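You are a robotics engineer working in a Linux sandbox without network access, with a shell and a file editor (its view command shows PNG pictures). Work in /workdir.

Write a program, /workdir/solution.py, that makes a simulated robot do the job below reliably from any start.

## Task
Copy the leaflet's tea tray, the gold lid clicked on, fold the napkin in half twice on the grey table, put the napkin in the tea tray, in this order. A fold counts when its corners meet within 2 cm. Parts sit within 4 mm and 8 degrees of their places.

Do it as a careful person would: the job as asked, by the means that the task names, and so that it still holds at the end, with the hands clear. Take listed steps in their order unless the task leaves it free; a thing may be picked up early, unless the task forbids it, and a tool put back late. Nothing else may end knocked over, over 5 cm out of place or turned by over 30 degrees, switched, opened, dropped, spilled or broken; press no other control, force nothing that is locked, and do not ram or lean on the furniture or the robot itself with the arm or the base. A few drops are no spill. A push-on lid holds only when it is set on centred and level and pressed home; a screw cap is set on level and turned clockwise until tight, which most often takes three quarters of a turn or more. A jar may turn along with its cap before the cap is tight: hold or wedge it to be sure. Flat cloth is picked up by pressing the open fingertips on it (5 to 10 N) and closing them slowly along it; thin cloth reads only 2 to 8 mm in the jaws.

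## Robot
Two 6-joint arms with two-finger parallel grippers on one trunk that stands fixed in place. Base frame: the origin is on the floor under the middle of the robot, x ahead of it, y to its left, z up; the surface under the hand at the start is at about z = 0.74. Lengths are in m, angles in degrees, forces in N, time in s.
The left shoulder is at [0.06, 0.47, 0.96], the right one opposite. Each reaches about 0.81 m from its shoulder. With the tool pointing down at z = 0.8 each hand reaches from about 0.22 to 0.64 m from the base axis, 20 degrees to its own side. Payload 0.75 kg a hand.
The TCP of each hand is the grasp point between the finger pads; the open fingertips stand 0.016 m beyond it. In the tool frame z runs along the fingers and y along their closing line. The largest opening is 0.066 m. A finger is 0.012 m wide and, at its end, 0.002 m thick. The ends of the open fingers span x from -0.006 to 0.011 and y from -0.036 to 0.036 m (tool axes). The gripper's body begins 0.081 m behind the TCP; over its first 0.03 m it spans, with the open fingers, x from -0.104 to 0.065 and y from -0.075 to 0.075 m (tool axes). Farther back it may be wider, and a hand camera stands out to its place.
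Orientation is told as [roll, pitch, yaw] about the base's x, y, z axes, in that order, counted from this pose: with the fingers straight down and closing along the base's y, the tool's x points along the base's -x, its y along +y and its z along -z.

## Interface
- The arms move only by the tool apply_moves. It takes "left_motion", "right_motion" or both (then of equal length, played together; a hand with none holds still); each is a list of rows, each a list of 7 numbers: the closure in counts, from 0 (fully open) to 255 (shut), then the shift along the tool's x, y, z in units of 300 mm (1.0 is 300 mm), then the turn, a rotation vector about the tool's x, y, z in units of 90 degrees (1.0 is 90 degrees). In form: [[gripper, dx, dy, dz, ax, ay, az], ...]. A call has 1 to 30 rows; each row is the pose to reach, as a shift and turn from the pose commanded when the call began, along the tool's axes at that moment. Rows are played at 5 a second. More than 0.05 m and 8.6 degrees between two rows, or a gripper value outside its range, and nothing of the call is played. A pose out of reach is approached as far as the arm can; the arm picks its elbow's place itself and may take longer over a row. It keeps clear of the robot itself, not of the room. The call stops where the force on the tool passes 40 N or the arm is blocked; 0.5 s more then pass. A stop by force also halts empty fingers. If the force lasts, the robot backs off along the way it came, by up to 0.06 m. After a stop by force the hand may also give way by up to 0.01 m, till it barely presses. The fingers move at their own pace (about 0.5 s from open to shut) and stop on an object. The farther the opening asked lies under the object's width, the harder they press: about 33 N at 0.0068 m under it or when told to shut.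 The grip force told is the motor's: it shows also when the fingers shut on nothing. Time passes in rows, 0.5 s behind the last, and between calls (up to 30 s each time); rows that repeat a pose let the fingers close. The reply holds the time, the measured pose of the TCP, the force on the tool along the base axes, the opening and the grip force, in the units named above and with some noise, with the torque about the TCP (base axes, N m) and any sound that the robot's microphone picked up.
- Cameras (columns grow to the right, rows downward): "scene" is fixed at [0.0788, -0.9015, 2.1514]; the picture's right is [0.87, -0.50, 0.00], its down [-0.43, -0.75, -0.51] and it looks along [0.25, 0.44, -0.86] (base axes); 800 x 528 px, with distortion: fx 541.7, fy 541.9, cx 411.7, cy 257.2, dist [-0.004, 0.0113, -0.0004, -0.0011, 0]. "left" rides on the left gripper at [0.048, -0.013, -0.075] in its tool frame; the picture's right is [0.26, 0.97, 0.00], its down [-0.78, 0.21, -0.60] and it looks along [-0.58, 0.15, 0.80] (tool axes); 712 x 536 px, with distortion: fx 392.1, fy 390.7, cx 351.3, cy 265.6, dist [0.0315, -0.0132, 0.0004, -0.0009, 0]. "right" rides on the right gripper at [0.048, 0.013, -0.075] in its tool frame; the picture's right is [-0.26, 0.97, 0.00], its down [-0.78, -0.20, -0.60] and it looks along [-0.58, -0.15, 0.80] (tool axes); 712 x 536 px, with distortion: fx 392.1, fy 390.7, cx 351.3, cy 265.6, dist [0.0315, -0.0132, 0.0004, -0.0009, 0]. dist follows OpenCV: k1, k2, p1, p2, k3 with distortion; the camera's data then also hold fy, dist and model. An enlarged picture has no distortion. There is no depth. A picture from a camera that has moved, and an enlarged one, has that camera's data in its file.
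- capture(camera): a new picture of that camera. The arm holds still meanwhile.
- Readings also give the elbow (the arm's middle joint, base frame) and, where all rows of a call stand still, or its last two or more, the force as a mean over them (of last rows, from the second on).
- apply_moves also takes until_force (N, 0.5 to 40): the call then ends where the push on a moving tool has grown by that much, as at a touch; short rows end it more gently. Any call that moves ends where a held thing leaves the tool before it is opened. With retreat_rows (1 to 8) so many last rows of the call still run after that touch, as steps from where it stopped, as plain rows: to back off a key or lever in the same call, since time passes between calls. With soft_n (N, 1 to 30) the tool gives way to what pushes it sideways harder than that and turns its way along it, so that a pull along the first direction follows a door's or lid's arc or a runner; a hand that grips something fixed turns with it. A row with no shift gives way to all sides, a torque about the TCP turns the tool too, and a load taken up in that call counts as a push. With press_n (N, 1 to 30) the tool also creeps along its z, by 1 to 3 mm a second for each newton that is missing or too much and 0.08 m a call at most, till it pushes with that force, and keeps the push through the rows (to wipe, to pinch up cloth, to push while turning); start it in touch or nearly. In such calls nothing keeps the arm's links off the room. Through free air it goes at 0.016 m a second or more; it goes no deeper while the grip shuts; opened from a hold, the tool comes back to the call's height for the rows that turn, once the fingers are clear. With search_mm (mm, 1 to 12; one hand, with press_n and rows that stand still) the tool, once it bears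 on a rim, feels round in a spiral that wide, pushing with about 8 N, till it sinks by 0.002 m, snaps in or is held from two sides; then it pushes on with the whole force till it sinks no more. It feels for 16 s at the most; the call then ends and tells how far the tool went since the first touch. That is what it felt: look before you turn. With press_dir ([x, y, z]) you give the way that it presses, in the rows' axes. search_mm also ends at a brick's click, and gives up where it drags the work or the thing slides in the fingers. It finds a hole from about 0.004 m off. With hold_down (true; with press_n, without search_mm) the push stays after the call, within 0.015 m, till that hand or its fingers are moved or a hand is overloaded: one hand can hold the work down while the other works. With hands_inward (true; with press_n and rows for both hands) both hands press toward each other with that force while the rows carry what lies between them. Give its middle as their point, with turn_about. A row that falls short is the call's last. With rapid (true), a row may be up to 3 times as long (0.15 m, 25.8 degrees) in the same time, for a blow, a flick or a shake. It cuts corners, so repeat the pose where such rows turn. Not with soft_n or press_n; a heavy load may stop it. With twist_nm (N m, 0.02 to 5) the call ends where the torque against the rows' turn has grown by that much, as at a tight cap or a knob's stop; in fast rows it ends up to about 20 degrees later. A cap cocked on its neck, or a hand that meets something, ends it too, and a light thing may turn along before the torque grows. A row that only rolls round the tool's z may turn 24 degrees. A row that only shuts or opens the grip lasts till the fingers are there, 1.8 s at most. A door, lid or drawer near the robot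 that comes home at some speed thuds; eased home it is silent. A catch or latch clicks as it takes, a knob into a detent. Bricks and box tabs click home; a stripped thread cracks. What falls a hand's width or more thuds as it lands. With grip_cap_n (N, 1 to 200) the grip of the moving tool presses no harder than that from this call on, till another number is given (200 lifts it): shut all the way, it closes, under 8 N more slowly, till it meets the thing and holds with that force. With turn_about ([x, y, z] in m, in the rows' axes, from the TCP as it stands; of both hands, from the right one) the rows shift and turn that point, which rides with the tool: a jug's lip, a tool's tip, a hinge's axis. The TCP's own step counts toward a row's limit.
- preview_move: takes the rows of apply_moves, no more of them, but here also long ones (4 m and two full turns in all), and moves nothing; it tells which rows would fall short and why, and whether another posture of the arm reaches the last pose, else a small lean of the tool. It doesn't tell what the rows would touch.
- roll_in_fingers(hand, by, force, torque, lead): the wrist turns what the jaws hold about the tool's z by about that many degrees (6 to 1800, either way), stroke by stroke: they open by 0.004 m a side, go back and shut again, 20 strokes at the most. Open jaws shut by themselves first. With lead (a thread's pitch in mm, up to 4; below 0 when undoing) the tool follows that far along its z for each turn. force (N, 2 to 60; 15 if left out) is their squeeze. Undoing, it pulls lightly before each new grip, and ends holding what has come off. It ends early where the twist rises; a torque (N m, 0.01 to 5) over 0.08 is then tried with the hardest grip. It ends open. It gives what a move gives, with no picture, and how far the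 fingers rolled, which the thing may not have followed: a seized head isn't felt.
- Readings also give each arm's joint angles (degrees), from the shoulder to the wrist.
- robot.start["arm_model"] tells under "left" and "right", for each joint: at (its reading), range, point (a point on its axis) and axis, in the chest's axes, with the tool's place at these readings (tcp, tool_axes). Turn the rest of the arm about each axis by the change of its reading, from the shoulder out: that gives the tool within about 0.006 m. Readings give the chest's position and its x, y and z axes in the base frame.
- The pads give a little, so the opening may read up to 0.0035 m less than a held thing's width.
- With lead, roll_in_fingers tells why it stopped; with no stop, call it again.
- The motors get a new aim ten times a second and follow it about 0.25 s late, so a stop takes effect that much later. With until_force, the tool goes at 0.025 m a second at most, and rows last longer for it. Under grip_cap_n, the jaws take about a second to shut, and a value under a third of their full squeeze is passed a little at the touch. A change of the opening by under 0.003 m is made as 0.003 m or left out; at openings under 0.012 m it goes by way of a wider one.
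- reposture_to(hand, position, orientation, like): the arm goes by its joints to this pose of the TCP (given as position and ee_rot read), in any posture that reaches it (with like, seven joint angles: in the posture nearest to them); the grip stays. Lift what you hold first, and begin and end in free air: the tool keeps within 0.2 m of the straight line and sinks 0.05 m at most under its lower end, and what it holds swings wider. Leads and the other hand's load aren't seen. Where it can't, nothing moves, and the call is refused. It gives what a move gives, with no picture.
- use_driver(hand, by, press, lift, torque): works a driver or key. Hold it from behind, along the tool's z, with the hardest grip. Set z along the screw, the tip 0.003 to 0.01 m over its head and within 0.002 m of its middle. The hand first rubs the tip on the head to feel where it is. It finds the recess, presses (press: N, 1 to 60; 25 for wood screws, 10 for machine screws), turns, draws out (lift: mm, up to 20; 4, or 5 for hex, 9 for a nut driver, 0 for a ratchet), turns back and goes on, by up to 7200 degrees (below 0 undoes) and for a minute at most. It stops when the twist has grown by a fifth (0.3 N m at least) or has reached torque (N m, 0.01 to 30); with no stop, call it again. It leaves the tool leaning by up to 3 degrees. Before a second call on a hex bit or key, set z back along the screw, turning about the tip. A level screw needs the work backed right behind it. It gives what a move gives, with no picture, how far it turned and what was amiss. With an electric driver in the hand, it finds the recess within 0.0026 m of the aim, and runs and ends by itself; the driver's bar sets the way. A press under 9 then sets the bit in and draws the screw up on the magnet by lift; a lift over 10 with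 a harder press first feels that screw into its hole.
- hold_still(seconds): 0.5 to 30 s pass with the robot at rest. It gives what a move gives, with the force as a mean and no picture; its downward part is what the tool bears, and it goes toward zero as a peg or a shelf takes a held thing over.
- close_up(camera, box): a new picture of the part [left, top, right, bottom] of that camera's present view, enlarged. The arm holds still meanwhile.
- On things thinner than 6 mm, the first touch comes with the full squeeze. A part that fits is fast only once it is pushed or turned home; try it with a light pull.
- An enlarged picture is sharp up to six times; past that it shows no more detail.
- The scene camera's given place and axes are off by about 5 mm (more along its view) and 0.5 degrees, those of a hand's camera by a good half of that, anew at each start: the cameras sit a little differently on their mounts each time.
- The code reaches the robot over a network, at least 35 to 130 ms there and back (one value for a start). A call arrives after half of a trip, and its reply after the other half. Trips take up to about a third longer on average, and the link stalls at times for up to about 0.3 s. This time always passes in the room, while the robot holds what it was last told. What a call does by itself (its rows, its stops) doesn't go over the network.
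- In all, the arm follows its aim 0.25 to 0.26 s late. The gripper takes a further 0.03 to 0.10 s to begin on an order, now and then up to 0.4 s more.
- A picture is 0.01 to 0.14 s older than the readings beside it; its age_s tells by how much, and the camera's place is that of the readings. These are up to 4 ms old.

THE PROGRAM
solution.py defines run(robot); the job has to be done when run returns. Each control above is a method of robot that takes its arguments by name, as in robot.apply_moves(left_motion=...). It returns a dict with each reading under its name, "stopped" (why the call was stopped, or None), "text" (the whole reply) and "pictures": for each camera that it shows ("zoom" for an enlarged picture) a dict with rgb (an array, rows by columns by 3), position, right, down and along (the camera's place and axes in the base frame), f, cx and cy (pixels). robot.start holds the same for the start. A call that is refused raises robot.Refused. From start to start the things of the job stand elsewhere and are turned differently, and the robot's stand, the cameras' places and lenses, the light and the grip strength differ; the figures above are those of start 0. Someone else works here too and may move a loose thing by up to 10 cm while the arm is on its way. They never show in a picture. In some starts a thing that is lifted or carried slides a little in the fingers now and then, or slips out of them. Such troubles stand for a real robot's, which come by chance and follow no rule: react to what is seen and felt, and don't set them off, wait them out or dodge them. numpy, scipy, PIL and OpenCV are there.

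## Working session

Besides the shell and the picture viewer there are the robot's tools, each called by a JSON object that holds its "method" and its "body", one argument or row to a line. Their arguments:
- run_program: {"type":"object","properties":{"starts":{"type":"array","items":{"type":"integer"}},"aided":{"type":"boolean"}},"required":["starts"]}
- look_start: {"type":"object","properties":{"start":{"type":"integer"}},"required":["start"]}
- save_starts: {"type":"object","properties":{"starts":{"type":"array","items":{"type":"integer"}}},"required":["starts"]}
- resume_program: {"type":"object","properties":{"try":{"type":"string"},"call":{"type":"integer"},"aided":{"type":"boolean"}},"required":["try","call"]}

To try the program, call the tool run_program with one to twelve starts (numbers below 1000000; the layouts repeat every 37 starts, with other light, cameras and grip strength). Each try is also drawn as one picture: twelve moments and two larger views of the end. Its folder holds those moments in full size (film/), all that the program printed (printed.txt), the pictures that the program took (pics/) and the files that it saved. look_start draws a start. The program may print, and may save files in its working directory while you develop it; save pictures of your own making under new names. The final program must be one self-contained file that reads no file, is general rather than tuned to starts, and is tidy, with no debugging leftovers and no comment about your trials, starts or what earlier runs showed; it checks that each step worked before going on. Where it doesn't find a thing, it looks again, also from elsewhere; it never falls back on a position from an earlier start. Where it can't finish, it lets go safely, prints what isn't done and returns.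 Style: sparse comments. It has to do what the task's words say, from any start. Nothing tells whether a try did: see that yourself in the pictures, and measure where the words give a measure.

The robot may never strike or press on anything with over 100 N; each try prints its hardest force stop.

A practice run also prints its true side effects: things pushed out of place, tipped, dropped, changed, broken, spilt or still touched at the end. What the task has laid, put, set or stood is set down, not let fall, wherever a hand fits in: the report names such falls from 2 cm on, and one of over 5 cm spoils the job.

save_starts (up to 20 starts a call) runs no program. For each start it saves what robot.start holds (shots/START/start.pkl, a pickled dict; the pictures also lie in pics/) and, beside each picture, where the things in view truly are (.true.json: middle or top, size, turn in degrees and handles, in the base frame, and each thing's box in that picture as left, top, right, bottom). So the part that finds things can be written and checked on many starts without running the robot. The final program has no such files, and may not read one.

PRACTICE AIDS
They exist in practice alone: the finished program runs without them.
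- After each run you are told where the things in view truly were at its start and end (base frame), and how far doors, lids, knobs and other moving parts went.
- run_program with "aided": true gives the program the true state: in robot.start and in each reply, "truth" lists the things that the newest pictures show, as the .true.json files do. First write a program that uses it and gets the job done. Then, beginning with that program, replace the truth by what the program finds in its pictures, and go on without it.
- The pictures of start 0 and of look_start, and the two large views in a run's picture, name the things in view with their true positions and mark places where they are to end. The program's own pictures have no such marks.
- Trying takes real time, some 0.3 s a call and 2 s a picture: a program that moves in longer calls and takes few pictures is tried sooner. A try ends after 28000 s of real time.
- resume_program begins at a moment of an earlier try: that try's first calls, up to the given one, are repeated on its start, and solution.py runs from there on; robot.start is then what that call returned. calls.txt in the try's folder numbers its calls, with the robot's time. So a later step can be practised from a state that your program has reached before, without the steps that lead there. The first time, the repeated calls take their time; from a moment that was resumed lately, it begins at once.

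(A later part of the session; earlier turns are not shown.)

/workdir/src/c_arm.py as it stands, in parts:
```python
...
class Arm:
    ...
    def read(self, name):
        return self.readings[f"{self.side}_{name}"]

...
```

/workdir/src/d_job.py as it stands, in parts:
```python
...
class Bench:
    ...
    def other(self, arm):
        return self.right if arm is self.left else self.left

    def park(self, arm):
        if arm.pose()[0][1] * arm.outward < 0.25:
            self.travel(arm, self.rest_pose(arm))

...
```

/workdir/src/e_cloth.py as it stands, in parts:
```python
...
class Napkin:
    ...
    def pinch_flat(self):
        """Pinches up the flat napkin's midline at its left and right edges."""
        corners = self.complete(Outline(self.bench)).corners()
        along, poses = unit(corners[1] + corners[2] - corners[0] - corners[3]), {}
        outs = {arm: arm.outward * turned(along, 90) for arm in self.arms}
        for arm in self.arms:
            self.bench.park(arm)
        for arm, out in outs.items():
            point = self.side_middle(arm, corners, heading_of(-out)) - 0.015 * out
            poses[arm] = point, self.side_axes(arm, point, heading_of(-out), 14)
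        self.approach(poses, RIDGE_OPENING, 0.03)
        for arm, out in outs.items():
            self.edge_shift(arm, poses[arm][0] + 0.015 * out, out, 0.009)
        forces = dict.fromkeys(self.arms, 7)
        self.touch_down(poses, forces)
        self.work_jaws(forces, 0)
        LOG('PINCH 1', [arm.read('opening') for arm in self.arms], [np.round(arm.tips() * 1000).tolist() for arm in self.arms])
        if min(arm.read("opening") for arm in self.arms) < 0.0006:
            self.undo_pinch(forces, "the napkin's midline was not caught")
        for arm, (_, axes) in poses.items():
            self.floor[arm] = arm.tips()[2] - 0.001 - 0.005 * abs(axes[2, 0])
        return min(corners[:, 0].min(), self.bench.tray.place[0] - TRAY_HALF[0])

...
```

```bash
cd /workdir; cat src/d_job.py
```

```text
PARTS_AREA, MIDDLE_AREA = ((0.2, 0.0), (0.84, 0.66)), ((0.2, -0.34), (0.74, 0.06))


def clearance(points, things):
    """The least distance from points to the things, taken as cylinders."""
    least = 1.0
    for thing in things:
        offsets = points - thing.place
        z = offsets @ thing.axis
        out = np.sqrt(np.maximum((offsets ** 2).sum(-1) - z ** 2, 0)) - thing.kind.radius
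        up = np.maximum(z - thing.kind.height, -z)
        least = min(least, np.where((out > 0) & (up > 0), np.hypot(out, up), np.maximum(out, up)).min())
    return least


class Held:
    """A part in the fingers, with its pose in the tool frame."""

    def __init__(self, kind, local):
        self.kind, self.local = kind, local

    def seen_from(self, tool):
        fit = Fit(*compose(tool, self.local))
        fit.kind = self.kind
        return fit

    def tool_for(self, place, axis, axes):
        """The tool's pose, as near the given axes as can be, that stands the part on a place."""
        axes = swing(axes @ self.local[1][:, 2], axis) @ axes
        return place - axes @ self.local[0], axes


class Bench:
    """The two arms and what they know of the table."""

    def __init__(self, robot):
        readings = dict(robot.start)
        self.left, self.right = self.arms = [Arm(robot, readings, side) for side in ("left", "right")]
        self.tray = Thing(None)
        self.loose, self.placed, self.landmarks = [], [], [self.tray]
        self.napkin = None

    def calibrate(self):
        calibrate(self.arms, self.landmarks)

    def doubt(self, arm):
        """How far the tilt of the arm's camera may be off."""
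        count = sum(1 if thing.kind else 3 for thing in self.landmarks for look in thing.looks if look[0] is arm)
        return 0.05 if count < 8 else 0.02

    def obstacles(self, but=None):
        return [thing for thing in self.loose + self.placed if thing is not but]

    def on_tray(self, point):
        return self.tray.place + self.tray.axes @ point

    def over_tray(self, points, margin=0.0):
        return np.all(abs((points - self.tray.place) @ self.tray.axes[:, :2]) < TRAY_HALF + margin, -1)

    def level(self, place):
        """The height of what lies under a place."""
        spot = (place - self.tray.place) @ self.tray.axes[:, :2]
        sunk = np.all((spot > BASIN[0]) & (spot < BASIN[1])) or norm(SOCKETS[:, :2] - spot).min() < 0.005
        return TABLE_Z + self.over_tray(place) * (TRAY_HEIGHT - SOCKET_DEPTH * sunk)

    def free(self, pose, margin=0.01):
        """Whether the open hand at that pose keeps off the things, the tray and the robot's own body."""
        points = pose[0] + hand_points(FULL_OPENING) @ pose[1].T
        above_tray = np.all(points[self.over_tray(points, margin), 2] > TABLE_Z + TRAY_HEIGHT + margin)
        return above_tray and clearance(points, self.obstacles()) > margin and points[:, 0].min() > 0.165

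    def route(self, arm, goal, margin=0.014):
        """The lowest way to a pose, up, across and down, that keeps the hand and its load off everything."""
        start, points = arm.pose(), hand_points(FULL_OPENING if arm.held is None else arm.read("opening"))
        if arm.held:
            points = np.vstack([points, arm.held.local[0] + body_points(arm.held.kind) @ arm.held.local[1].T])
        across = np.cross(unit(at(goal[0] - start[0], 0)), UP)
        middle = turn(turn_vector(goal[1] @ start[1].T) / 2) @ start[1]
        for lift in np.arange(0, 0.2, 0.015):
            for aside in (0, 0.05, -0.05, 0.1, -0.1):
                lows = [TABLE_Z + 0.012 + 0.021 * self.over_tray(p, 0.05) - (points @ axes.T)[:, 2].min() + lift for p, axes in (start, goal)]
                ends = [(at(p, max(p[2], *lows)), axes) for p, axes in (start, goal)]
                stops = [ends[0]] + [((ends[0][0] + ends[1][0]) / 2 + aside * across, middle)] * bool(aside) + [ends[1]]
                poses = arm.line(stops[1:], 0.02, stops[0])
                if all(arm.reaches(*pose) and pose[0][0] > 0.23 for pose in poses):
                    if clearance(np.vstack([p + points @ axes.T for p, axes in poses[1:-1] or poses]), self.obstacles()) > margin:
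                        return stops[int(norm(ends[0][0] - start[0]) < 0.002):] + [goal] * bool(norm(ends[1][0] - goal[0]) > 1e-6)
        return None

    def travel(self, arm, goal):
        for _ in range(3):
            stops = self.route(arm, goal) or self.route(arm, goal, 0.002)
            if stops is None:
                place, axes = arm.pose()
                stops = [(at(place, max(place[2], 0.95)), axes), self.rest_pose(arm, 0.97), (at(goal[0], max(goal[0][2], 0.95)), goal[1]), goal]
            stopped = arm.move(*stops)["stopped"]
            self.check_hold(arm)
            if stopped:
                arm.resync()
            if not stopped or norm(arm.pose()[0] - goal[0]) < 0.012:
                return
            if "reach" not in stopped and "left the tool" not in stopped:
                break
        raise Trouble(f"the {arm.side} arm was stopped on its way: {stopped}")

    @staticmethod
    def check_hold(arm):
        if arm.held and arm.read("opening") < arm.held.kind.width * 0.6 - 0.004:
            name, arm.held = arm.held.kind.name, None
            raise Slipped(f"the {name} slipped out")

    @staticmethod
    def rest_pose(arm, z=0.95):
        return np.array([0.42, 0.33 * arm.outward, z]), hand_axes(-20 * arm.outward)

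    def other(self, arm):
        return self.right if arm is self.left else self.left

    def park(self, arm):
        if arm.pose()[0][1] * arm.outward < 0.25:
            self.travel(arm, self.rest_pose(arm))

    @staticmethod
    def back_off(arm, height):
        """Lifts the open hand to where it sees what lies under it."""
        place, axes = arm.pose()
        arm.open_to(FULL_OPENING)
        arm.move((place + height * UP - 0.03 * at(axes[:, 2], 0) - 0.012 * axes[:, 0], axes))
        arm.resync()

    @staticmethod
    def view_pose(arm, point, distance, swivel=0):
        """A pose from which the point shows clear of the fingers, from as straight above as the arm can."""
        ray = unit(np.array([0.002, 0, 0.06]) - arm.camera[0])
        for lean in range(-18, 50, 4):
            axes = hand_axes(arm.bearing(point) + swivel, lean)
            place = point - axes @ (arm.camera[0] + distance * ray)
            if arm.reaches(place, axes, 0.01) and place[0] > 0.24:
                return place, axes
        return None

    def notice(self, view, low, high):
        """Enters the loose parts that a picture shows within an area."""
        doubt, wanted, seen = self.doubt(view.arm), list(PARTS), []
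        for thing in self.placed:
            wanted.remove(thing.kind)
        z = TABLE_Z + SOCKET_DEPTH * self.over_tray(at(np.add(low, high) / 2, TABLE_Z), -0.02)
        for fit in view.find_parts(dict.fromkeys(wanted), low, high, z, doubt, self.placed):
            if any(norm((fit.place - thing.place)[:2]) < 0.035 for thing in self.placed):
                continue
            same = [thing for thing in self.loose if thing.kind is fit.kind and thing not in seen]
            same.sort(key=lambda thing: norm((thing.place - fit.place)[:2]))
            known = same and any(look[0] is view.arm for look in same[0].looks)
            if same and norm((same[0].place - fit.place)[:2]) < 0.004 + 1.6 * doubt * norm(fit.place - view.eye) + 0.015 * (not known):
                thing = same[0]
            else:
                if same and len(same) + sum(thing.kind is fit.kind for thing in seen) >= wanted.count(fit.kind):
                    self.loose.remove(same[0])
                thing = Thing(fit.kind, self.level(fit.place))
                self.loose.append(thing)
                self.landmarks.append(thing)
            thing.seen(view, fit)
            seen.append(thing)
        self.calibrate()
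        return seen

    def search(self, arm, low, high, found, distance=0.36):
        """Looks over an area, from the pose that shows most that is unseen, till found() or all is seen."""
        if found():
            return True
        self.park(self.other(arm))
        arm.open_to(FULL_OPENING)
        cells = np.array([(x, y, TABLE_Z + 0.02) for x in np.arange(low[0], high[0], 0.025) for y in np.arange(low[1], high[1], 0.025)])
        need = np.ones(len(cells))
        poses = [self.view_pose(arm, cell, distance, swivel) for cell in cells[::1 + len(cells) // 65] for swivel in (-35, 0, 35)]
        poses = [pose for pose in poses if pose and self.free(pose) and pose[0][1] * arm.outward > -0.1]
        steep = [unit(compose(pose, arm.camera)[0] - cells)[:, 2] for pose in poses]
        shown = [(arm.margins(pose, cells) > 0.03) * np.clip(3 * sine - 1.6, 0, 0.9) for pose, sine in zip(poses, steep)]
        for _ in range(10):
            if found() or not poses:
                break
            gains = np.array(shown) @ need
            best = int(np.argmax(gains))
            if gains[best] < 4:
                break
            need *= 1 - shown.pop(best)
            self.travel(arm, poses.pop(best))
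            self.notice(arm.look(), low, high)
        return bool(found())

    def all_known(self):
        return len(self.loose) + len(self.placed) >= len(PARTS)

    def locate(self, kind):
        def found():
            return [thing for thing in self.loose if thing.kind is kind]

        tray_area = self.tray.place[:2] - TRAY_HALF, self.tray.place[:2] + TRAY_HALF
        for arm, area, distance in ((self.left, PARTS_AREA, 0.36), (self.right, MIDDLE_AREA, 0.3), (self.right, tray_area, 0.25),
                                    (self.left, PARTS_AREA, 0.22)):
            if self.search(arm, *area, found, distance):
                return min(found(), key=lambda thing: thing.place[1])
        raise GiveUp(f"the {kind.name} was not found standing on the table")

    def find_tray(self):
        arm = self.right
        for point in ((0.45, -0.38), (0.5, -0.28), (0.5, -0.5), (0.38, -0.2), (0.58, -0.4)):
            self.travel(arm, self.view_pose(arm, at(point, TABLE_Z), 0.38))
            view = arm.look()
            fit = view.find_tray(self.doubt(arm))
            if fit and fit.share > 0.6 - 0.02 * len(self.placed) and fit.count > 200:
                break
        else:
            raise GiveUp("the tray was not found")
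        if self.tray.looks and norm((fit.place - self.tray.place)[:2]) > 0.008:
            self.tray = Thing(None)
            self.landmarks.append(self.tray)
        self.tray.seen(view, fit)
        self.calibrate()
        for thing in self.placed:
            thing.place = self.on_tray(thing.seat)
        for offset, distance, swivel in (((0.08, -0.06), 0.22, -30), ((0.08, 0.09), 0.2, 25)):
            pose = self.view_pose(arm, self.on_tray(at(offset, TRAY_HEIGHT)), distance, swivel)
            if pose and self.free(pose) and not arm.held:
                self.travel(arm, pose)
                self.see_tray(arm.look(), 2)

    def see_tray(self, view, slack=1.0):
        things = self.obstacles() + ([view.arm.held.seen_from(view.tool)] if view.arm.held else [])
        mark = self.tray.axes.T @ (view.tool[0] - self.tray.place) * [1, 1, 0]

        def edges(place, axes, eye):
            return tray_edges(place - axes @ mark, axes, eye)

        spread = np.array([0.003, 0.003, 0.002, 0.008, 0.008, 0.01]) * slack
        fit = view.fit(edges, self.on_tray(mark), self.tray.axes, spread, things, TRAY_TINT)
        fit.place = fit.place - fit.axes @ mark
        LOG(f"    tray fit {fit.share:.2f} {fit.count} {np.round((fit.place + fit.axes @ mark - self.on_tray(mark)) * 1000, 1)}")
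        if fit.share < 0.45 or fit.count < 30:
            return None
        if fit.count > 100:
            self.tray.seen(view, fit)
            self.calibrate()
        return fit

    @staticmethod
    def grasp_pose(kind, place, axes):
        return place + max(kind.grasp, 0.003 + 0.006 * norm(axes[:2, 2])) * UP - axes @ PINCH, axes

    def grasp_costs(self, arm, kind, place, lean, opening, things):
        """For each heading at which the hand can hold the part at that place: (cost, heading)."""
        points, costs = hand_points(opening), []
        for swivel in range(-120, 121, 10):
            tool, axes = self.grasp_pose(kind, place, hand_axes(arm.bearing(place) + swivel, lean))
            if arm.reaches(tool, axes, 0.003) and arm.reaches(tool + 0.04 * UP, axes, 0.002):
                hand = tool + points @ axes.T
                room = clearance(np.vstack([hand, hand + 0.025 * UP, hand - 0.03 * axes[:, 2]]), things)
                if room > 0.001 and hand[points[:, 2] < 0, 2].min() > TABLE_Z + 0.008:
                    tight = max(0.016 - room, 0) / 0.003
                    straight = max(0.45 - inverse(arm.side, tool, axes)[4], 0) / 0.1
                    stretch = max(arm.span(tool, axes) - 0.57, 0) / 0.015 + 3 * (not arm.reaches(tool, axes, 0.008))
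                    costs.append((tight ** 2 + straight ** 2 + stretch ** 2 + (swivel / 60) ** 2, arm.bearing(place) + swivel))
        return costs

    def plan(self, arm, thing, goals):
        """The hand's axes for taking the part, the goal to set it on, from a list of (place, cost), and the axes there."""
        kind, things, best = thing.kind, self.obstacles(thing), None
        for lean in range(0, 51, 5):
            if best and best[0] < (lean / 14) ** 2:
                break
            takes = self.grasp_costs(arm, kind, thing.place, lean, min(kind.width + 0.02, FULL_OPENING), things)
            for place, cost in goals if takes else ():
                near = [other for other in things if norm((other.place - place)[:2]) > 0.01]
                for put, heading in self.grasp_costs(arm, kind, place, lean, kind.width + 0.006, near):
                    total = (lean / 14) ** 2 + min(takes)[0] + cost + put
                    if best is None or total < best[0]:
                        best = total, hand_axes(min(takes)[1], lean), place, hand_axes(heading, lean)
        return best and best[1:]

    def spots(self, thing):
        """Free places between the arms where a part can wait for the right hand, with their costs."""
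        spots, sides = [], unit(np.roll(self.napkin, -1, 0) - self.napkin)
        for x in (0.36, 0.39, 0.42, 0.46):
            for y in (-0.06, -0.03, 0.0, 0.03):
                place = np.array([x, y, TABLE_Z])
                room = clearance(place[None] + 0.005 * UP, self.obstacles(thing))
                on_napkin = cross(sides, place[:2] - self.napkin).min()
                if room > 0.07 and not self.over_tray(place, 0.05):
                    stretch = max(norm((place - self.right.shoulder)[:2]) - 0.55, 0) / 0.025
                    cost = stretch ** 2 + max(0.13 - room, 0) * 30 + 20 * (abs(on_napkin) < 0.035)
                    spots.append((place + 0.0015 * (on_napkin > 0) * UP, cost))
        return spots

    def see_held(self, view, slack=1.0):
        held = view.arm.held
        guess = held.seen_from(view.tool)
        fit = view.fit_part(held.kind, guess.place, guess.axis, np.array([0.002, 0.002, 0.002, 0.04, 0.04, 0]) * slack)
        if fit.share < 0.5 and slack < 2:
            self.see_held(view, 3)
        elif fit.share > 0.4:
            held.local = relative(view.tool, (fit.place, fit.axes))
        LOG(f"    held {held.kind.name} share {fit.share:.2f} n {fit.count} moved {np.round((fit.place - guess.place) * 1000, 1)} tilt {np.round(np.degrees(fit.axis[:2]), 1)}")

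    def take(self, arm, thing, goals):
        """Picks the part up, and returns the goal and the hand's axes for setting it down."""
        kind = thing.kind
        arm.open_to(FULL_OPENING)
        for _ in range(4):
            plan = self.plan(arm, thing, goals)
            if not plan:
                raise Trouble(f"the {arm.side} hand cannot get at the {kind.name}")
            tool, axes = self.grasp_pose(kind, thing.place, plan[0])
            above = max(kind.height - kind.grasp + 0.022, 0.04) * UP - 0.03 * at(axes[:, 2], 0) - 0.012 * axes[:, 0]
            self.travel(arm, arm.drawn_in(tool + above, axes))
            arm.resync()
            expected = thing.place
            seen = self.notice(arm.look(), expected[:2] - 0.13, expected[:2] + 0.13)
            same = [other for other in seen if other.kind is kind and (other is thing or thing not in self.loose)]
            if not same:
                self.loose = [other for other in self.loose if other is not thing]
                raise Trouble(f"the {kind.name} is not where it was")
            thing = same[0]
            LOG(f"  take {kind.name} {arm.side} lean {np.degrees(np.arccos(-axes[2, 2])):.0f} off {np.round((thing.last_seen()[0] - expected) * 1000, 1)}")
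            hand = tool + hand_points(kind.width) @ axes.T
            if norm((thing.place - expected)[:2]) < 0.012 and clearance(hand, self.obstacles(thing)) > 0:
                self.loose.remove(thing)
                self.grasp(arm, kind, thing.last_seen()[0], axes)
                return plan[1:]
        raise Trouble(f"the {kind.name} does not stay put")

    def grasp(self, arm, kind, place, axes):
        tool, axes = self.grasp_pose(kind, place, axes)
        arm.open_to(kind.width + 0.02)
        over = tool + (kind.height - kind.grasp + 0.005) * UP
        arm.move((over, axes), step=0.015)
        arm.settle(over, axes, 0.0015, 2)
        arm.move((tool, axes), step=0.012)
        arm.settle(tool, axes, 0.0012, 2)
        shift, turned_axes = relative(arm.pose(), (place, np.eye(3)))
        arm.set_opening(0)
        LOG(f"    opening {arm.read('opening')} miss {np.round(axes.T @ (arm.pose()[0] - tool) * 1000, 1)}")
        if abs(arm.read("opening") + 0.0015 - kind.width) > 0.005:
            raise Slipped(f"the grasp missed the {kind.name}")
        arm.held = Held(kind, (shift - [0, (shift + turned_axes[:, 2] * kind.grasp)[1], 0], turned_axes))
        arm.move((tool + 0.015 * UP, axes), step=0.01)
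        self.check_hold(arm)

    def let_go(self, arm, kind, extra):
        """Opens a little, and lifts the hand clear of the part."""
        (place, axes), rise = arm.pose(), kind.height - kind.grasp + 0.008
        arm.relax()
        arm.set_opening(kind.width + extra)
        arm.held = None
        arm.move((place + rise * UP, axes), step=0.012)
        self.back_off(arm, max(0.022, 0.045 - rise))

    def set_down(self, arm, place, axes):
        held = arm.held
        tool, axes = held.tool_for(place, UP, axes)
        self.travel(arm, (tool + 0.016 * UP, axes))
        self.see_held(arm.look())
        tool, axes = held.tool_for(place, UP, axes)
        arm.move((tool + 0.006 * UP, axes), (tool - 0.003 * UP, axes), step=0.004)
        self.check_hold(arm)
        LOG(f"    set down {np.round((arm.pose()[0] - tool) * 1000, 1)} F {arm.read('wrist_force')}")
        thing = Thing(held.kind)
        thing.place = at(held.seen_from(arm.pose()).place, TABLE_Z)
        self.let_go(arm, held.kind, 0.014)
        self.loose.append(thing)
        self.landmarks.append(thing)
        self.notice(arm.look(), place[:2] - 0.05, place[:2] + 0.05)

    def check_tray(self, arm, axes):
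        """Looks from over the basin whether the tray still stands where it did."""
        self.travel(arm, arm.held.tool_for(self.on_tray([-0.03, 0, TRAY_HEIGHT + 0.022]), UP, axes))
        view = arm.look()
        self.see_held(view)
        if not self.see_tray(view, 2):
            self.find_tray()

    def lower_into(self, arm, seat, drop, axes):
        """Brings the held part into its seat, given in the tray's frame, which it enters by drop."""
        held, goal = arm.held, self.on_tray(seat)
        tool, axes = held.tool_for(goal, UP, axes)
        self.travel(arm, (tool + (drop + 0.014) * UP, axes))
        for gap in (0.005, 0.003, 0.003):
            view = arm.look()
            self.see_held(view)
            fit = self.see_tray(view)
            goal = fit.place + fit.axes @ seat if fit else goal
            goal = compose(arm.pose(), relative(view.tool, (goal, axes)))[0]
            tool, axes = held.tool_for(goal, UP, axes)
            miss = held.seen_from(arm.pose()).place - goal
            LOG(f"    over seat {np.round(miss * 1000, 1)}")
            if gap < 0.005 and norm(miss[:2]) < 0.001:
                break
            arm.settle(tool + (drop + gap) * UP, axes, 0.0006)
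            self.check_hold(arm)
        arm.move((tool - 0.004 * UP, axes), step=0.003)
        self.check_hold(arm)
        LOG(f"    seated {np.round((arm.pose()[0] - tool) * 1000, 1)} F {arm.read('wrist_force')}")
        if arm.pose()[0][2] - tool[2] > drop / 2:
            arm.feel([[arm.grip] + [0] * 6] * 3, press_n=10, search_mm=4, press_dir=(axes.T @ -UP).tolist())
            LOG(f"    searched {np.round((arm.pose()[0] - tool) * 1000, 1)}")

    @staticmethod
    def click_home(arm):
        for force in (14, 21, 28):
            if not arm.snapped:
                press({arm: force})
                LOG(f"    pressed {force} {arm.snapped} {np.round(arm.tips() * 1000, 1)} F {arm.read('wrist_force')}")

    def press_on_top(self, arm, thing):
        top, axes = thing.place + thing.kind.height * UP, arm.pose()[1]
        arm.open_to(0.012)
        glide([{arm: (top + 0.02 * UP, axes)}, {arm: (top + 0.002 * UP, axes)}], 0.008)
        self.click_home(arm)
        self.back_off(arm, 0.045)

    def inspect(self, arm, kind, seat):
        """Where the part that was let go over its seat shows, or None; and how it lies off the seat, in the tray's frame."""
        view, thing = arm.look(), Thing(kind)
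        tray = self.see_tray(view) or self.tray
        goal = compose(arm.pose(), relative(view.tool, (tray.place + tray.axes @ seat, tray.axes)))[0]
        view.update()
        beside = [other for other in self.obstacles() if norm((other.place - goal)[:2]) > 0.02]
        for slack in (1, 4):
            fit = view.fit_part(kind, goal, UP, np.array([0.002, 0.002, 0.003, 0.04, 0.04, 0]) * slack, beside)
            off = self.tray.axes.T @ (fit.place + fit.axes @ thing.mark - goal) - thing.mark
            LOG(f"    after {kind.name} share {fit.share:.2f} n {fit.count} off {np.round(off * 1000, 1)} tilt {np.round(np.degrees(fit.axis[:2]), 1)}")
            if fit.share > 0.45 and fit.count > 20:
                return fit, off
        return None, None

    def seat(self, arm, seat, drop, axes):
        """Sets the held part on its seat, and takes it up again as long as it does not sit there."""
        kind, arm.snapped = arm.held.kind, False
        self.check_tray(arm, axes)
        for _ in range(4):
            try:
                self.lower_into(arm, seat, drop, axes)
                if kind is GOLD_LID:
                    self.click_home(arm)
            except Slipped as trouble:
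                print(trouble)
            self.let_go(arm, kind, 0.008)
            fit, off = self.inspect(arm, kind, seat)
            if fit is None or norm(off[:2]) > 0.02:
                raise Slipped(f"the {kind.name} is not on its seat")
            if norm(off[:2]) < 0.004 and off[2] < 0.0045 and norm(fit.axis[:2]) < 0.12:
                thing = Thing(kind)
                thing.seat = seat + np.clip(off, -0.0012, 0.0012) * [1, 1, 0]
                thing.place = self.on_tray(thing.seat)
                if kind is GOLD_LID and not arm.snapped:
                    self.press_on_top(arm, thing)
                if kind is not GOLD_LID or arm.snapped:
                    self.placed.append(thing)
                    return thing
            self.grasp(arm, kind, fit.place, axes)
        raise GiveUp(f"the {kind.name} does not go home")

    def install(self, kind, seat, drop):
        """Brings a part to its seat; the left hand first sets it within the right hand's reach if need be."""
        for _ in range(9):
            thing, arm = self.locate(kind), self.right
            goals, where = [(self.on_tray(seat), 0)], thing.place[:2]
            try:
                if norm((thing.place - arm.shoulder)[:2]) < 0.64 and self.plan(arm, thing, goals):
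                    self.park(self.left)
                    return self.seat(arm, seat, drop, self.take(arm, thing, goals)[1])
                self.park(arm)
                arm = self.left
                self.set_down(arm, *self.take(arm, thing, self.spots(thing)))
            except Trouble as trouble:
                print(trouble)
                if arm.held:
                    self.put_aside(arm)
                if isinstance(trouble, Slipped):
                    where = arm.tips()[:2]
                    arm.set_opening(FULL_OPENING)
                    arm.move((arm.pose()[0] + 0.03 * UP, arm.pose()[1]))
                    self.back_off(arm, 0.04)
                    self.notice(arm.look(), where - 0.13, where + 0.13)
                self.search(arm, where - 0.16, where + 0.16, self.all_known, 0.25)
        raise GiveUp(f"the {kind.name} is not in its place")

    def put_aside(self, arm):
        spots = self.spots(None) + [(self.on_tray([-0.05, 0, TRAY_HEIGHT - SOCKET_DEPTH]), 99)]
        self.set_down(arm, min(spots, key=lambda spot: spot[1])[0], hand_axes(-50 * arm.outward, np.degrees(np.arccos(-arm.pose()[1][2, 2]))))

    def survey(self):
        for arm in self.arms:
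            arm.resync()
        self.find_tray()
        self.search(self.left, *PARTS_AREA, lambda: self.all_known() and self.doubt(self.left) < 0.03)

    def lay_tray(self):
        floor = TRAY_HEIGHT - SOCKET_DEPTH
        cup = self.install(CUP, at(SOCKETS[0], floor), SOCKET_DEPTH)
        self.install(CUP, at(SOCKETS[1], floor), SOCKET_DEPTH)
        self.install(STRAINER, cup.seat + 0.028 * UP, 0.026)
        pot = self.install(POT, at(SOCKETS[2], floor), SOCKET_DEPTH)
        caddy = self.install(CADDY, at(SOCKETS[3], floor), SOCKET_DEPTH)
        self.install(POT_LID, pot.seat + 0.068 * UP, 0.007)
        self.install(GOLD_LID, caddy.seat + 0.056 * UP, 0.011)
```

```bash
cd /workdir; cat src/a_kin.py; cat dev/m5.py
```

```text
import cv2
import numpy as np
from scipy.optimize import least_squares
from scipy.spatial.transform import Rotation

UP = np.array([0.0, 0.0, 1.0])
DOWN_AXES = np.diag([-1.0, 1.0, -1.0])
SHOULDER = {"left": np.array([0.06, 0.47, 0.96]), "right": np.array([0.06, -0.47, 0.96])}
UPPER_ARM, FOREARM, HAND = np.array([0.0595, 0.0, 0.3]), 0.3, 0.2
JOINT_LOW = np.radians([-170, -100, 14, -170, 8, -170])
JOINT_HIGH = np.radians([170, 68, 172, 170, 122, 170])
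REACH, FULL_OPENING = 0.598, 0.066
BIAS_SPREAD = 0.03
STIFFNESS = np.array([216.0, 216, 216, 72, 72, 72])
PINCH = np.array([0.0035, 0.0, 0.015])


class Trouble(Exception):
    """A step did not work, and may be tried again."""


class Slipped(Trouble):
    """A part is neither in the fingers nor where it should be."""


class GiveUp(Exception):
    """The job cannot be finished."""


def norm(v):
    return np.linalg.norm(v, axis=-1)


def unit(v):
    return v / (norm(v)[..., None] + 1e-12)


def at(xy, z):
    return np.array([xy[0], xy[1], z])


def cross(a, b):
    return a[..., 0] * b[..., 1] - a[..., 1] * b[..., 0]


def compose(outer, inner):
    return outer[0] + outer[1] @ inner[0], outer[1] @ inner[1]


def relative(frame, pose):
    return frame[1].T @ (pose[0] - frame[0]), frame[1].T @ pose[1]


def swing(a, b):
    """The shortest turn that takes direction a to b."""
    normal = np.cross(a, b)
    return turn(unit(normal if norm(normal) > 1e-9 else np.array([1.0, 0, 0])) * np.arctan2(norm(normal), a @ b))


def axes_about(axis):
    return swing(UP, axis)


def turn(vector):
    return cv2.Rodrigues(np.asarray(vector, float))[0]


def turn_vector(matrix):
    return Rotation.from_matrix(matrix).as_rotvec()


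def about_y(a):
    return turn([0, a, 0])


def about_z(a):
    return turn([0, 0, a])


def hand_axes(heading, lean=0.0, spin=0.0):
    """Tool axes with the fingers leaning from straight down toward the heading (degrees)."""
    a, b, c = np.radians([heading, lean, spin])
    return about_z(a) @ about_y(-b) @ about_z(c) @ DOWN_AXES


def forward(side, q):
    upper = about_z(q[0]) @ about_y(q[1])
    fore = upper @ about_y(q[2])
    axes = fore @ about_z(q[3]) @ about_y(q[4]) @ about_z(q[5])
    return SHOULDER[side] + upper @ UPPER_ARM + FOREARM * fore[:, 2] + HAND * axes[:, 2], axes


def joint_axes(side, q):
    """A point on each joint's axis, and the axes."""
    frames = [about_z(q[0])]
    for about, angle in zip((about_y, about_y, about_z, about_y, about_z), q[1:]):
        frames.append(frames[-1] @ about(angle))
    elbow = SHOULDER[side] + frames[1] @ UPPER_ARM
    wrist = elbow + FOREARM * frames[2][:, 2]
    return np.array([SHOULDER[side]] * 2 + [elbow] * 2 + [wrist] * 2), np.array([f[:, i] for f, i in zip(frames, (2, 1, 1, 2, 1, 2))])


def inverse(side, place, axes):
    wrist = place - HAND * axes[:, 2] - SHOULDER[side]
    span, upper, crook = norm(wrist), norm(UPPER_ARM), np.arctan2(UPPER_ARM[0], UPPER_ARM[2])
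    rise = np.arccos(np.clip((upper ** 2 + span ** 2 - FOREARM ** 2) / (2 * upper * span), -1, 1))
    bend = np.arccos(np.clip((span ** 2 - upper ** 2 - FOREARM ** 2) / (2 * upper * FOREARM), -1, 1))
    q = [np.arctan2(wrist[1], wrist[0]), np.arctan2(norm(wrist[:2]), wrist[2]) - rise - crook, bend + crook]
    m = (about_z(q[0]) @ about_y(q[1] + q[2])).T @ axes
    return np.array(q + [np.arctan2(m[1, 2], m[0, 2]), np.arccos(np.clip(m[2, 2], -1, 1)), np.arctan2(m[2, 1], -m[2, 0])])


def joint_slack(q):
    """How far each joint's aim lies from the joint under gravity, and the half width of its friction band."""
    upper, fore, hand = np.sin([q[1] + 0.196, q[1] + q[2], q[1] + q[2] + q[4]])
    shoulder = 0.92 * upper + 0.6 * fore + 0.14 * hand
    sag = [0, -shoulder, -0.6 * fore - 0.1 * hand, 0, -0.4 * hand, 0]
    band = [0.26, 0.1 + 0.57 * abs(shoulder), 0.52, 0.2, 0.2, 0.35]
    return np.radians(sag), np.radians(band)
import os
exec(open('/workdir/dev/lab.py').read()); exec(open('/workdir/dev/mock.py').read()); exec(open('/workdir/dev/util2.py').read())
exec(compile(open('/workdir/src/f_run.py').read().replace('def run(','def whole('),'f_run','exec'))
exec(compile(open('/workdir/dev/%s.py'%sys.argv[2]).read(),sys.argv[2],'exec'))
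if 'K' in os.environ: KK=int(os.environ['K'])
m=Mock(int(sys.argv[1])); t0=time.time(); m.truth=None
def LOG(*a):
    if not (os.environ.get('Q') and str(a[0]).startswith(' ')): print('[%d %.0f]'%(m.n,m.t),*a)
_grip=m.grip
def grip(h,g):
    _grip(h,g)
    if CL[0]: m.op[h]=max(m.op[h],.002)
m.grip=grip; CL=[0]
def rect(c,hx,hy,z=.741): m.nap=np.c_[np.array(c)+box_corners([-hx,-hy],[hx,hy]),[z]*4]
def wrap(name,before=None,after=None):
    f=getattr(Napkin,name)
    def g(s,*a,**k):
        if before: before(s)
        r=f(s,*a,**k)
        if after: after(s)
        return r
    setattr(Napkin,name,g)
wrap('fold_once',lambda s:CL.__setitem__(0,1),lambda s:rect(s.middle,.086,.1715))
wrap('see_square',lambda s:rect([s.middle[0],s.crease+.07],.086,.086))
wrap('square_up',lambda s:(rect(m.tray[:2]+[-.04,0],.086,.086,.75),setattr(m,'in_tray',1)))
_cb=cloth_before_fingers
def cloth_before_fingers(v,o): return _cb(v,o) if len(o)==2 else np.array([9,9,0,0,0,0,0])/1000
_di=Arm.drawn_in
def di(s,p,ax):
    q=_di(s,p,ax)
    if norm(q[0]-p)>.004: print('DRAWN IN',s.side,m.n,(p*1000).round(),round(norm(q[0]-p)*1000))
    return q
Arm.drawn_in=di
def _box(x,y,z,d=.008): return np.stack(np.meshgrid(*[np.linspace(a,b,2+int((b-a)/d)) for a,b in(x,y,z)]),-1).reshape(-1,3)
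_body=np.vstack([_box((-.028,.028),(-.075,.075),(-.111,-.075)),_box((-.104,-.02),(-.022,.022),(-.16,-.1)),_box((.03,.065),(-.025,.025),(-.09,-.06)),_box((-.03,.03),(-.035,.035),(-.21,-.11))])
from scipy.spatial import cKDTree
_go=m.go; low=[1,0]; near=[1,0]
def go2(h,pose):
    _go(h,pose); P=[]
    for k in('left','right'):
        t=m.tool(k); P.append(t[0]+np.vstack([_body,hand_points(m.op[k])[:108]])@t[1].T)
    d=cKDTree(P[0]).query(P[1])[0].min() if norm(P[0].mean(0)-P[1].mean(0))<.35 else 1
    if d<.015 and (m.n!=low[1] or d<low[0]-.004): print('HANDGAP',m.n,round(d*1000)); low[:]=d,m.n
    if CL[0]:
        Q=P[h=='right']; T=[]
        for k,p,R in m.parts: x=Thing(k); x.place=p; T.append(x)
        d=clearance(Q,T)
        if d<.008 and (m.n!=near[1] or d<near[0]-.003): print('PARTGAP',h,m.n,round(d*1000)); near[:]=d,m.n
    if np.degrees(m.q[h][4])<3: print('Q5',h,m.n,np.degrees(m.q[h]).round())
m.go=go2
main(m)
print('real',round(time.time()-t0),'sim',round(m.t),'calls',m.n,[(k.name,((p-m.tray)*1000).round().tolist()) for k,p,R in m.parts] if not os.environ.get('Q') else '')
```

```bash
cd /workdir; python - <<'E'
import re
s=open('src/e_cloth.py').read()
s=s.replace("""        for arm in self.arms:
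            self.bench.park(arm)
        for arm, out in outs.items():
            point = self.side_middle""","""        for arm, out in outs.items():
            self.bench.park(self.bench.other(arm))
            point = self.side_middle""")
open('src/e_cloth.py','w').write(s)
E
cat dev/mock.py | head -120; sed -n 1,140p src/b_see.py
```

```text
class Mock:
    class Refused(Exception): pass
    COL={CUP:((165,205,180),(70,88,78)),POT:((225,225,220),(75,72,68)),CADDY:((170,50,45),(62,51,38)),GOLD_LID:((150,120,45),(180,145,62)),POT_LID:((225,225,222),(232,232,230)),STRAINER:((172,168,170),(120,118,121))}
    def __init__(s,n,hook=None):
        d=pickle.load(open(f'/workdir/shots/{n}/start.pkl','rb')); s.rng=np.random.default_rng(n); s.t=0; s.hook=hook; s.n=0
        s.start=d; s.arm={h:Arm(s,d,h) for h in('left','right')}; s.q={h:a.joints() for h,a in s.arm.items()}; s.cmd={h:forward(h,q+joint_slack(q)[0]) for h,q in s.q.items()}
        s.bias={h:s.rng.normal(size=6)*np.radians([.3,.3,.3,1.5,1.5,1.5]) for h in s.q}; s.op={h:.066 for h in s.q}; s.held={h:None for h in s.q}; s.parts=[]
        for t in true_things(n):
            if t['name'] in NAMES: s.parts.append([NAMES[t['name']],at(t['centre'],.74),np.eye(3)])
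            if t['name']=='napkin': s.nap=np.array(t['corners'])
            if t['name']=='grey table': s.table=np.array(t['top']); s.tray=at(s.table[:2]+[-.145,-.345],.74)
        if len(s.parts)<7: s.parts.append([next(k for k in PARTS if sum(p[0] is k for p in s.parts)<PARTS.count(k)),np.array([.55,.42,.74]),np.eye(3)])
        s.truth=[dict(name='napkin',corners=s.nap.tolist())]
        s.start=dict(s.reply(),pictures={h:s.pic(h) for h in s.q},truth=s.truth)
    def tool(s,h): return forward(h,s.q[h]+s.bias[h])
    def reply(s,stopped=None):
        r=dict(stopped=stopped,text='',time=s.t)
        for h,q in s.q.items():
            p,R=forward(h,q); r.update({h+'_position':p.round(4).tolist(),h+'_ee_rot':Rotation.from_matrix(R@DOWN_AXES).as_euler('xyz',degrees=True).round(1).tolist(),h+'_opening':s.op[h],h+'_finger_force':0,h+'_wrist_force':[0,0,0],h+'_joint angles':[0]*7})
        return r
    def floor(s,P):
        k,p,R=P; z=.74; o=p[:2]-s.tray[:2]
        if np.all(abs(o)<TRAY_HALF):
            z=.746 if (np.all(o>BASIN[0]) and np.all(o<BASIN[1])) or min(norm(SOCKETS[:,:2]-o))<.003 else .758
        for Q in s.parts:
            if Q is not P and norm((Q[1]-p)[:2])<.02 and Q[1][2]<p[2]: z=max(z,Q[1][2]+{STRAINER:.028,POT_LID:.068,GOLD_LID:.056}.get(k,.05))
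        return z-(body_points(k)@R.T)[:,2].min()
    def go(s,h,pose):
        if s.arm[h].span(*pose)>.6065: print('MOCK out of reach',h,s.n)
        a=inverse(h,*pose); sag,band=joint_slack(s.q[h]); s.q[h]=np.clip(s.q[h],a-sag-band,a-sag+band); s.cmd[h]=pose
        if s.held[h]:
            P,loc=s.held[h]; P[1:]=compose(s.tool(h),loc); dz=s.floor(P)-P[1][2]
            if dz>0: p,R=forward(h,s.q[h]); s.q[h]=inverse(h,p+dz*UP,R); P[1:]=compose(s.tool(h),loc)
        t=s.tool(h); pts=t[0]+hand_points(s.op[h])@t[1].T
        if pts[:,2].min()<.741:
            p,R=forward(h,s.q[h]); s.q[h]=inverse(h,p+(.741-pts[:,2].min())*UP,R); t=s.tool(h); pts=t[0]+hand_points(s.op[h])@t[1].T
            if hand_points(s.op[h])[np.argmin(pts[:,2]),2]<.014: print('MOCK table hit',h,s.n)
        for P in s.parts:
            if not(s.held[h] and s.held[h][0] is P) and P[0].depth(P[1],P[2][:,2],pts).max()>.0015: print('MOCK hit',P[0].name,h,s.n)
    def drop(s,h):
        P=s.held[h][0]; s.held[h]=None; P[2]=axes_about(P[2][:,2]*(abs(P[2][2,2])>.9)*[0,0,1]+P[2][:,2]*[1,1,0]*(abs(P[2][2,2])<=.9)) if 0 else P[2]; P[1][2]=s.floor(P)
    def grip(s,h,g):
        want=.066*(1-g/255); t=s.tool(h)
        if s.held[h]:
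            if want>s.op[h]+.002: s.drop(h); s.op[h]=want
            return
        for w in np.arange(s.op[h],want,-.0005):
            pts=t[0]+np.array([(.003,w/2*sg,z) for sg in(1,-1) for z in np.arange(0,.0151,.001)])@t[1].T
            for P in s.parts:
                if P[0].depth(P[1],P[2][:,2],pts).max()>0:
                    loc=relative(t,(P[1],P[2])); c=relative(t,(P[1]+P[2][:,2]*P[0].height/2,P[2]))[0][1]; loc[0][1]-=c; s.held[h]=(P,loc); s.op[h]=w-2*abs(c); return
        s.op[h]=want
    def apply_moves(s,**kw):
        s.n+=1; stop=None
        for h in s.q:
            rows=kw.get(h+'_motion')
            if rows is None: continue
            assert 1<=len(rows)<=30; base=s.cmd[h]; last=base
            for r in rows:
                assert len(r)==7 and all(type(x) in(float,int) for x in r),r
                pose=compose(base,(np.array(r[1:4])*.3,turn(np.array(r[4:])*np.pi/2))); d=relative(last,pose); last=pose
                if norm(d[0])>.05*(3 if kw.get('rapid') else 1) or norm(turn_vector(d[1]))>np.radians(8.6)*(3 if kw.get('rapid') else 1): raise s.Refused('row too far')
                s.go(h,pose); s.grip(h,r[0])
                stop=s.hook and s.hook(s,h)
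                if stop: break
            s.t+=len(rows)*.2+.6
        r=s.reply(stop); r['heard']='snap'; return r
    def reposture_to(s,hand,position,orientation,like):
        s.go(hand,(np.array(position),Rotation.from_euler('xyz',orientation,degrees=True).as_matrix()@DOWN_AXES)); s.t+=1; return s.reply()
    def hold_still(s,seconds): s.t+=seconds; return s.reply()
    def pic(s,h):
        t=s.tool(h); eye,A=compose(t,s.arm[h].camera); im=np.zeros((536,712,3),np.uint8); im[:]=(190,170,160)
        def poly(P,c):
            L=(np.array(P)-eye)@A; out=[]
            for a,b in zip(L,np.roll(L,-1,0)):
                if a[2]>.01: out.append(a)
                if (a[2]>.01)!=(b[2]>.01): out.append(a+(b-a)*(.01-a[2])/(b[2]-a[2]))
            if len(out)>2: L=np.array(out); cv2.fillPoly(im,[np.round((L[:,:2]/L[:,2:]*392+[351,265])*16).astype(np.int32)],tuple(map(float,c)),cv2.LINE_AA,4)
        box=lambda c,lo,hi,z:np.c_[box_corners(lo,hi)+c[:2],[z]*4]
        a=np.linspace(0,2*np.pi,40,endpoint=False); C=np.c_[np.cos(a),np.sin(a),0*a]
        poly(box(s.table,(-.34,-.59),(.34,.59),.74),(145,150,150)); poly(s.nap,(225,130,60))
        for z in np.arange(.74,.7581,.003): poly(box(s.tray,-TRAY_HALF,TRAY_HALF,z),(235,200,120))
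        poly(box(s.tray,*BASIN,.758),(190,150,80))
        if getattr(s,'in_tray',0): poly(s.nap,(225,130,60))
        for x,y,r in SOCKETS: poly(s.tray+[x,y,.018]+r*C,(170,130,70))
        L=[]
        for k,p,R in s.parts:
            for z in np.r_[np.arange(0,k.height,.001),k.height]:
                if p[2]+z<.758 and abs(p[1]-s.tray[1])<.15 and p[0]>s.tray[0]+.07: continue
                c=np.array(s.COL[k][0])*(1 if z>k.height-.0015 or k is POT_LID else .85)
                if k is CADDY and z>.056: c=(170,170,160)
                L.append((-abs((eye-p)@R[:,2]-z)-10*(eye[2]-p[2]),p+(C*k.radius_at(z)+z*UP)@R.T,c))
            if (eye-p)@R[:,2]>k.height and k is not POT_LID: L.append((-abs((eye-p)@R[:,2]-k.height)+1e-4-10*(eye[2]-p[2]),p+(C*(k.rings[1][0] if k is not GOLD_LID else .025)+k.height*UP)@R.T,s.COL[k][1]))
        for _,P,c in sorted(L,key=lambda l:l[0]): poly(P,c)
        F=np.array([[-1.23,-.1,15],[8.55,-.1,15],[8.55,2.27,15],[15.73,17.03,-20],[21,29,-40],[5,45,-60],[-28.2,7.4,-60]])/1000
        for sg in(1,-1): poly(t[0]+((F+[0,s.op[h]/2,0])*[1,sg,1])@t[1].T,(45,45,45))
        return dict(rgb=np.clip(cv2.GaussianBlur(im,(0,0),.7)+s.rng.normal(size=im.shape)*1.5,0,255).astype(np.uint8),f=392.,cx=351.,cy=265.)
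    def capture(s,camera):
        s.n+=1; p=s.pic(camera); cv2.imwrite('/tmp/mock/%03d.jpg'%s.n,p['rgb'][:,:,::-1]); return dict(stopped=None,text='',pictures={camera:p})


class Kind:
    """A round part. In mm: its profile (radius, height), its rings (radius, height, dip toward the eye) and the height
    of the fingertips on it. Then the limits of its top's looks, as View.looks gives them."""

    def __init__(self, name, profile, rings, grasp, looks):
        self.name, self.looks = name, np.array(looks)
        self.radii, self.heights = np.array(profile).T / 1000
        self.rings = np.array(rings) / 1000
        self.height, self.radius = self.heights[-1], self.radii.max()
        self.grasp = grasp / 1000
        self.width = 2 * self.radius_at(self.grasp + np.arange(0, 0.012, 0.001)).max()

    def radius_at(self, heights):
        return np.interp(heights, self.heights, self.radii)

    def depth(self, place, axis, points):
        """How deep points lie in the part; below 0 outside it."""
        offsets = points - place
        z = offsets @ axis
        r = np.sqrt(np.maximum((offsets ** 2).sum(-1) - z ** 2, 0))
        return np.minimum(self.radius_at(z) - r, np.minimum(z, self.height - z))

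    def hides(self, place, axis, points, eye, margin):
        rays = unit(eye - points)
        nearest = ((place + axis * self.height / 2 - points) * rays).sum(-1)
        steps = np.clip(nearest[:, None] + np.linspace(-0.045, 0.045, 46), 0.001, norm(eye - points)[:, None])
        return self.depth(place, axis, points[:, None] + steps[..., None] * rays[:, None]).max(1) > -margin

    def edges(self, place, axes, eye):
        axis = axes[:, 2]
        height = (eye - place) @ axis
        out = eye - place - height * axis
        u = unit(out)
        v = np.cross(axis, u)
        a = np.linspace(0, 2 * np.pi, 48, endpoint=False)[:, None]
        points = [r * (np.cos(a) * u + np.sin(a) * v) + (z - sag * np.cos(a)) * axis for r, z, sag in self.rings]
        tangents = [np.cos(a) * v - np.sin(a) * u] * len(points)
        z = np.arange(0.003, self.height - 0.003, 0.0002)
        r, slope = self.radius_at(z), (self.radius_at(z + 0.002) - self.radius_at(z - 0.002)) / 0.004
        cosine = np.clip((r + slope * (height - z)) / (norm(out) + 1e-9), -1, 1)
        run = np.cumsum(np.hypot(r * np.gradient(np.arccos(cosine)), 0.0002 * norm(unit(eye - place) @ axes[:, :2]))) // 0.003
        keep = (np.diff(run, prepend=0) > 0) & (abs(cosine) < 1) & (abs(slope) < 0.42)
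        z, r, slope, cosine = (x[keep, None] for x in (z, r, slope, cosine))
        for side in (1, -1):
            outward = cosine * u + side * np.sqrt(1 - cosine ** 2) * v
            points.append(r * outward + z * axis)
            tangents.append(axis + slope * outward)
        points, tangents = place + np.vstack(points), np.vstack(tangents)
        seen = ~self.hides(place, axis, points, eye, -0.0007)
        return points[seen], tangents[seen]


CUP = Kind("cup", [(20, 0), (21, 1), (21.5, 12), (23.3, 20), (26.6, 31), (27, 40), (26.9, 53), (26, 54)],
           [(27, 53.5, 0), (23.8, 53.6, 0.1), (21.1, 0.7, -0.4)],
           34, [(-0.35, 0), (-0.35, -0.06), (-1.3, 0.1), (-2.2, -0.5)])
POT = Kind("honey pot", [(20, 0), (20.9, 1), (21.2, 12), (22.7, 18), (25.8, 32), (25.1, 45), (19.5, 63), (20.7, 74), (20.3, 75)],
           [(20.9, 74.3, 0.1), (17.8, 74.7, 0.6), (20.5, 0.7, -0.4)],
           31, [(0.01, 0.15), (-0.17, -0.01), (-1.2, 0.45), (-2.2, -0.5)])
CADDY = Kind("caddy", [(25, 0), (25, 56), (23.3, 56.1), (23.3, 66), (22.5, 67)],
             [(23, 66, -0.6), (20.4, 67.2, 0.3), (24.9, 56, 0.3), (24.9, 0.4, -0.4)],
             38, [(0.15, 0.4), (-0.45, -0.18), (-1.7, -0.6), (-2.2, 0)])
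GOLD_LID = Kind("gold lid", [(26, 0), (25.9, 15), (25, 16)],
                [(25, 15.8, 0), (25.8, 0.2, 0.2)],
                7.5, [(-0.05, 0.4), (-1.2, -0.2), (-0.6, 0.9), (-0.5, 0.2)])
POT_LID = Kind("pot lid", [(14, 0), (14, 6.9), (22.5, 7), (22.5, 9.5), (7.1, 12.5), (7.5, 19), (7.9, 26), (5, 29)],
               [(22.8, 8.4, 0.5)],
               16, [(-0.1, 0.12), (-0.1, 0.09), (0.14, 0.9), (-0.55, 0.15)])
STRAINER = Kind("strainer", [(16.5, 0), (22.5, 25.9), (28.5, 26), (28.5, 29)],
                [(28.4, 28.9, 0), (21.6, 29, 0), (16, 0.3, -0.3)],
                21, [(-0.04, 0.12), (-0.045, 0.09), (-0.85, 0.2), (-1.15, 0.05)])
PARTS = [CUP, CUP, STRAINER, POT, CADDY, POT_LID, GOLD_LID]

TABLE_Z, TRAY_HEIGHT, SOCKET_DEPTH = 0.74, 0.018, 0.012
TRAY_TINT = np.array([0.7, 0.6, -0.5])
TRAY_HALF = np.array([0.16, 0.15])
BASIN = np.array([[-0.153, -0.143], [0.066, 0.143]])
SOCKETS = np.array([[0.113, 0.105, 0.0225], [0.113, 0.035, 0.0225], [0.113, -0.035, 0.0225], [0.113, -0.105, 0.026]])


def box_corners(low, high):
    return np.array([[low[0], low[1]], [high[0], low[1]], [high[0], high[1]], [low[0], high[1]]])


def tray_edges(place, axes, eye):
    """The tray's outline, basin and sockets, each running with the bright wood on its left."""
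    eye = axes.T @ (eye - place)
    points, tangents = [], []
    for corners, outer in ((box_corners(-TRAY_HALF, TRAY_HALF), True), (box_corners(*BASIN)[::-1], False)):
        for a, b in zip(corners, np.roll(corners, -1, 0)):
            side_shows = outer and cross(b - a, eye[:2] - a) < 0
            line = a + np.linspace(0.02, 0.98, 56)[:, None] * (b - a)
            points.append(np.c_[line, np.full(56, 0 if side_shows else TRAY_HEIGHT)])
            tangents.append(np.tile(at(unit(b - a), 0), (56, 1)))
    a = np.linspace(0, 2 * np.pi, 40, endpoint=False)
    for x, y, r in SOCKETS:
        points.append(np.c_[x + r * np.cos(a), y + r * np.sin(a), 0 * a + TRAY_HEIGHT])
        tangents.append(np.c_[np.sin(a), -np.cos(a), 0 * a])
    return place + np.vstack(points) @ axes.T, np.vstack(tangents) @ axes.T


def finger_edges(opening):
    """The fingers' outline in the tool frame, running with the finger on its right."""
    tip_back, tip_front = np.array([-1.23, -0.1, 15]), np.array([8.55, -0.1, 15])
    lines = [(tip_back, tip_front, 8, 0.15, 0.85), ([8.55, 2.27, 15], [15.73, 17.03, -20], 20, 0.04, 0.75),
             ([-17.39, 4.37, -30], tip_back, 24, 0, 0.96)]
    points, tangents = [], []
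    for side in (1, -1):
        for a, b, count, begin, end in lines:
            a, b = ((np.array(p) / 1000 + [0, opening / 2, 0]) * [1, side, 1] for p in (a, b))
            points.append(a + np.linspace(begin, end, count)[:, None] * (b - a))
            tangents.append(np.tile(unit(b - a) * side, (count, 1)))
    return np.vstack(points), np.vstack(tangents)


class Fit:
    """Where a model's edges lie in a picture, and what share of them was found there."""

    def __init__(self, place, axes, share=0.0, count=0, in_view=0.0):
        self.place, self.axes, self.share, self.count, self.in_view = place, axes, share, count, in_view
        self.axis = axes[:, 2]


class View:
    """A picture of a hand's camera, without its distortion, placed by the arm's calibration."""

    FINGER = np.array([[-1.2, -0.1, 15], [8.6, -0.1, 15], [8.6, 2.3, 15], [14.5, 14.5, -14], [21, 29, -40], [5, 45, -60],
                       [-28.2, 7.4, -60]]) / 1000

    def __init__(self, picture, arm):
        self.arm, self.joints, self.opening = arm, arm.joints(), arm.read("opening")
        self.f, self.centre = picture["f"], np.array([picture["cx"], picture["cy"]])
        lens = np.array([[self.f, 0, picture["cx"]], [0, self.f, picture["cy"]], [0, 0, 1]])
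        given = lens * [[1, 1, 1], [1, picture.get("fy", self.f) / self.f, 1], [1, 1, 1]]
        size = picture["rgb"].shape[1::-1]
        maps = cv2.initUndistortRectifyMap(given, np.array(picture.get("dist", [0] * 5), float), None, lens, size, cv2.CV_32FC1)
        rgb = cv2.remap(picture["rgb"], *maps, cv2.INTER_CUBIC, borderMode=cv2.BORDER_REPLICATE)
        self.rgb = cv2.GaussianBlur(rgb.astype(np.float32), (0, 0), 0.8)
        self.update()
```

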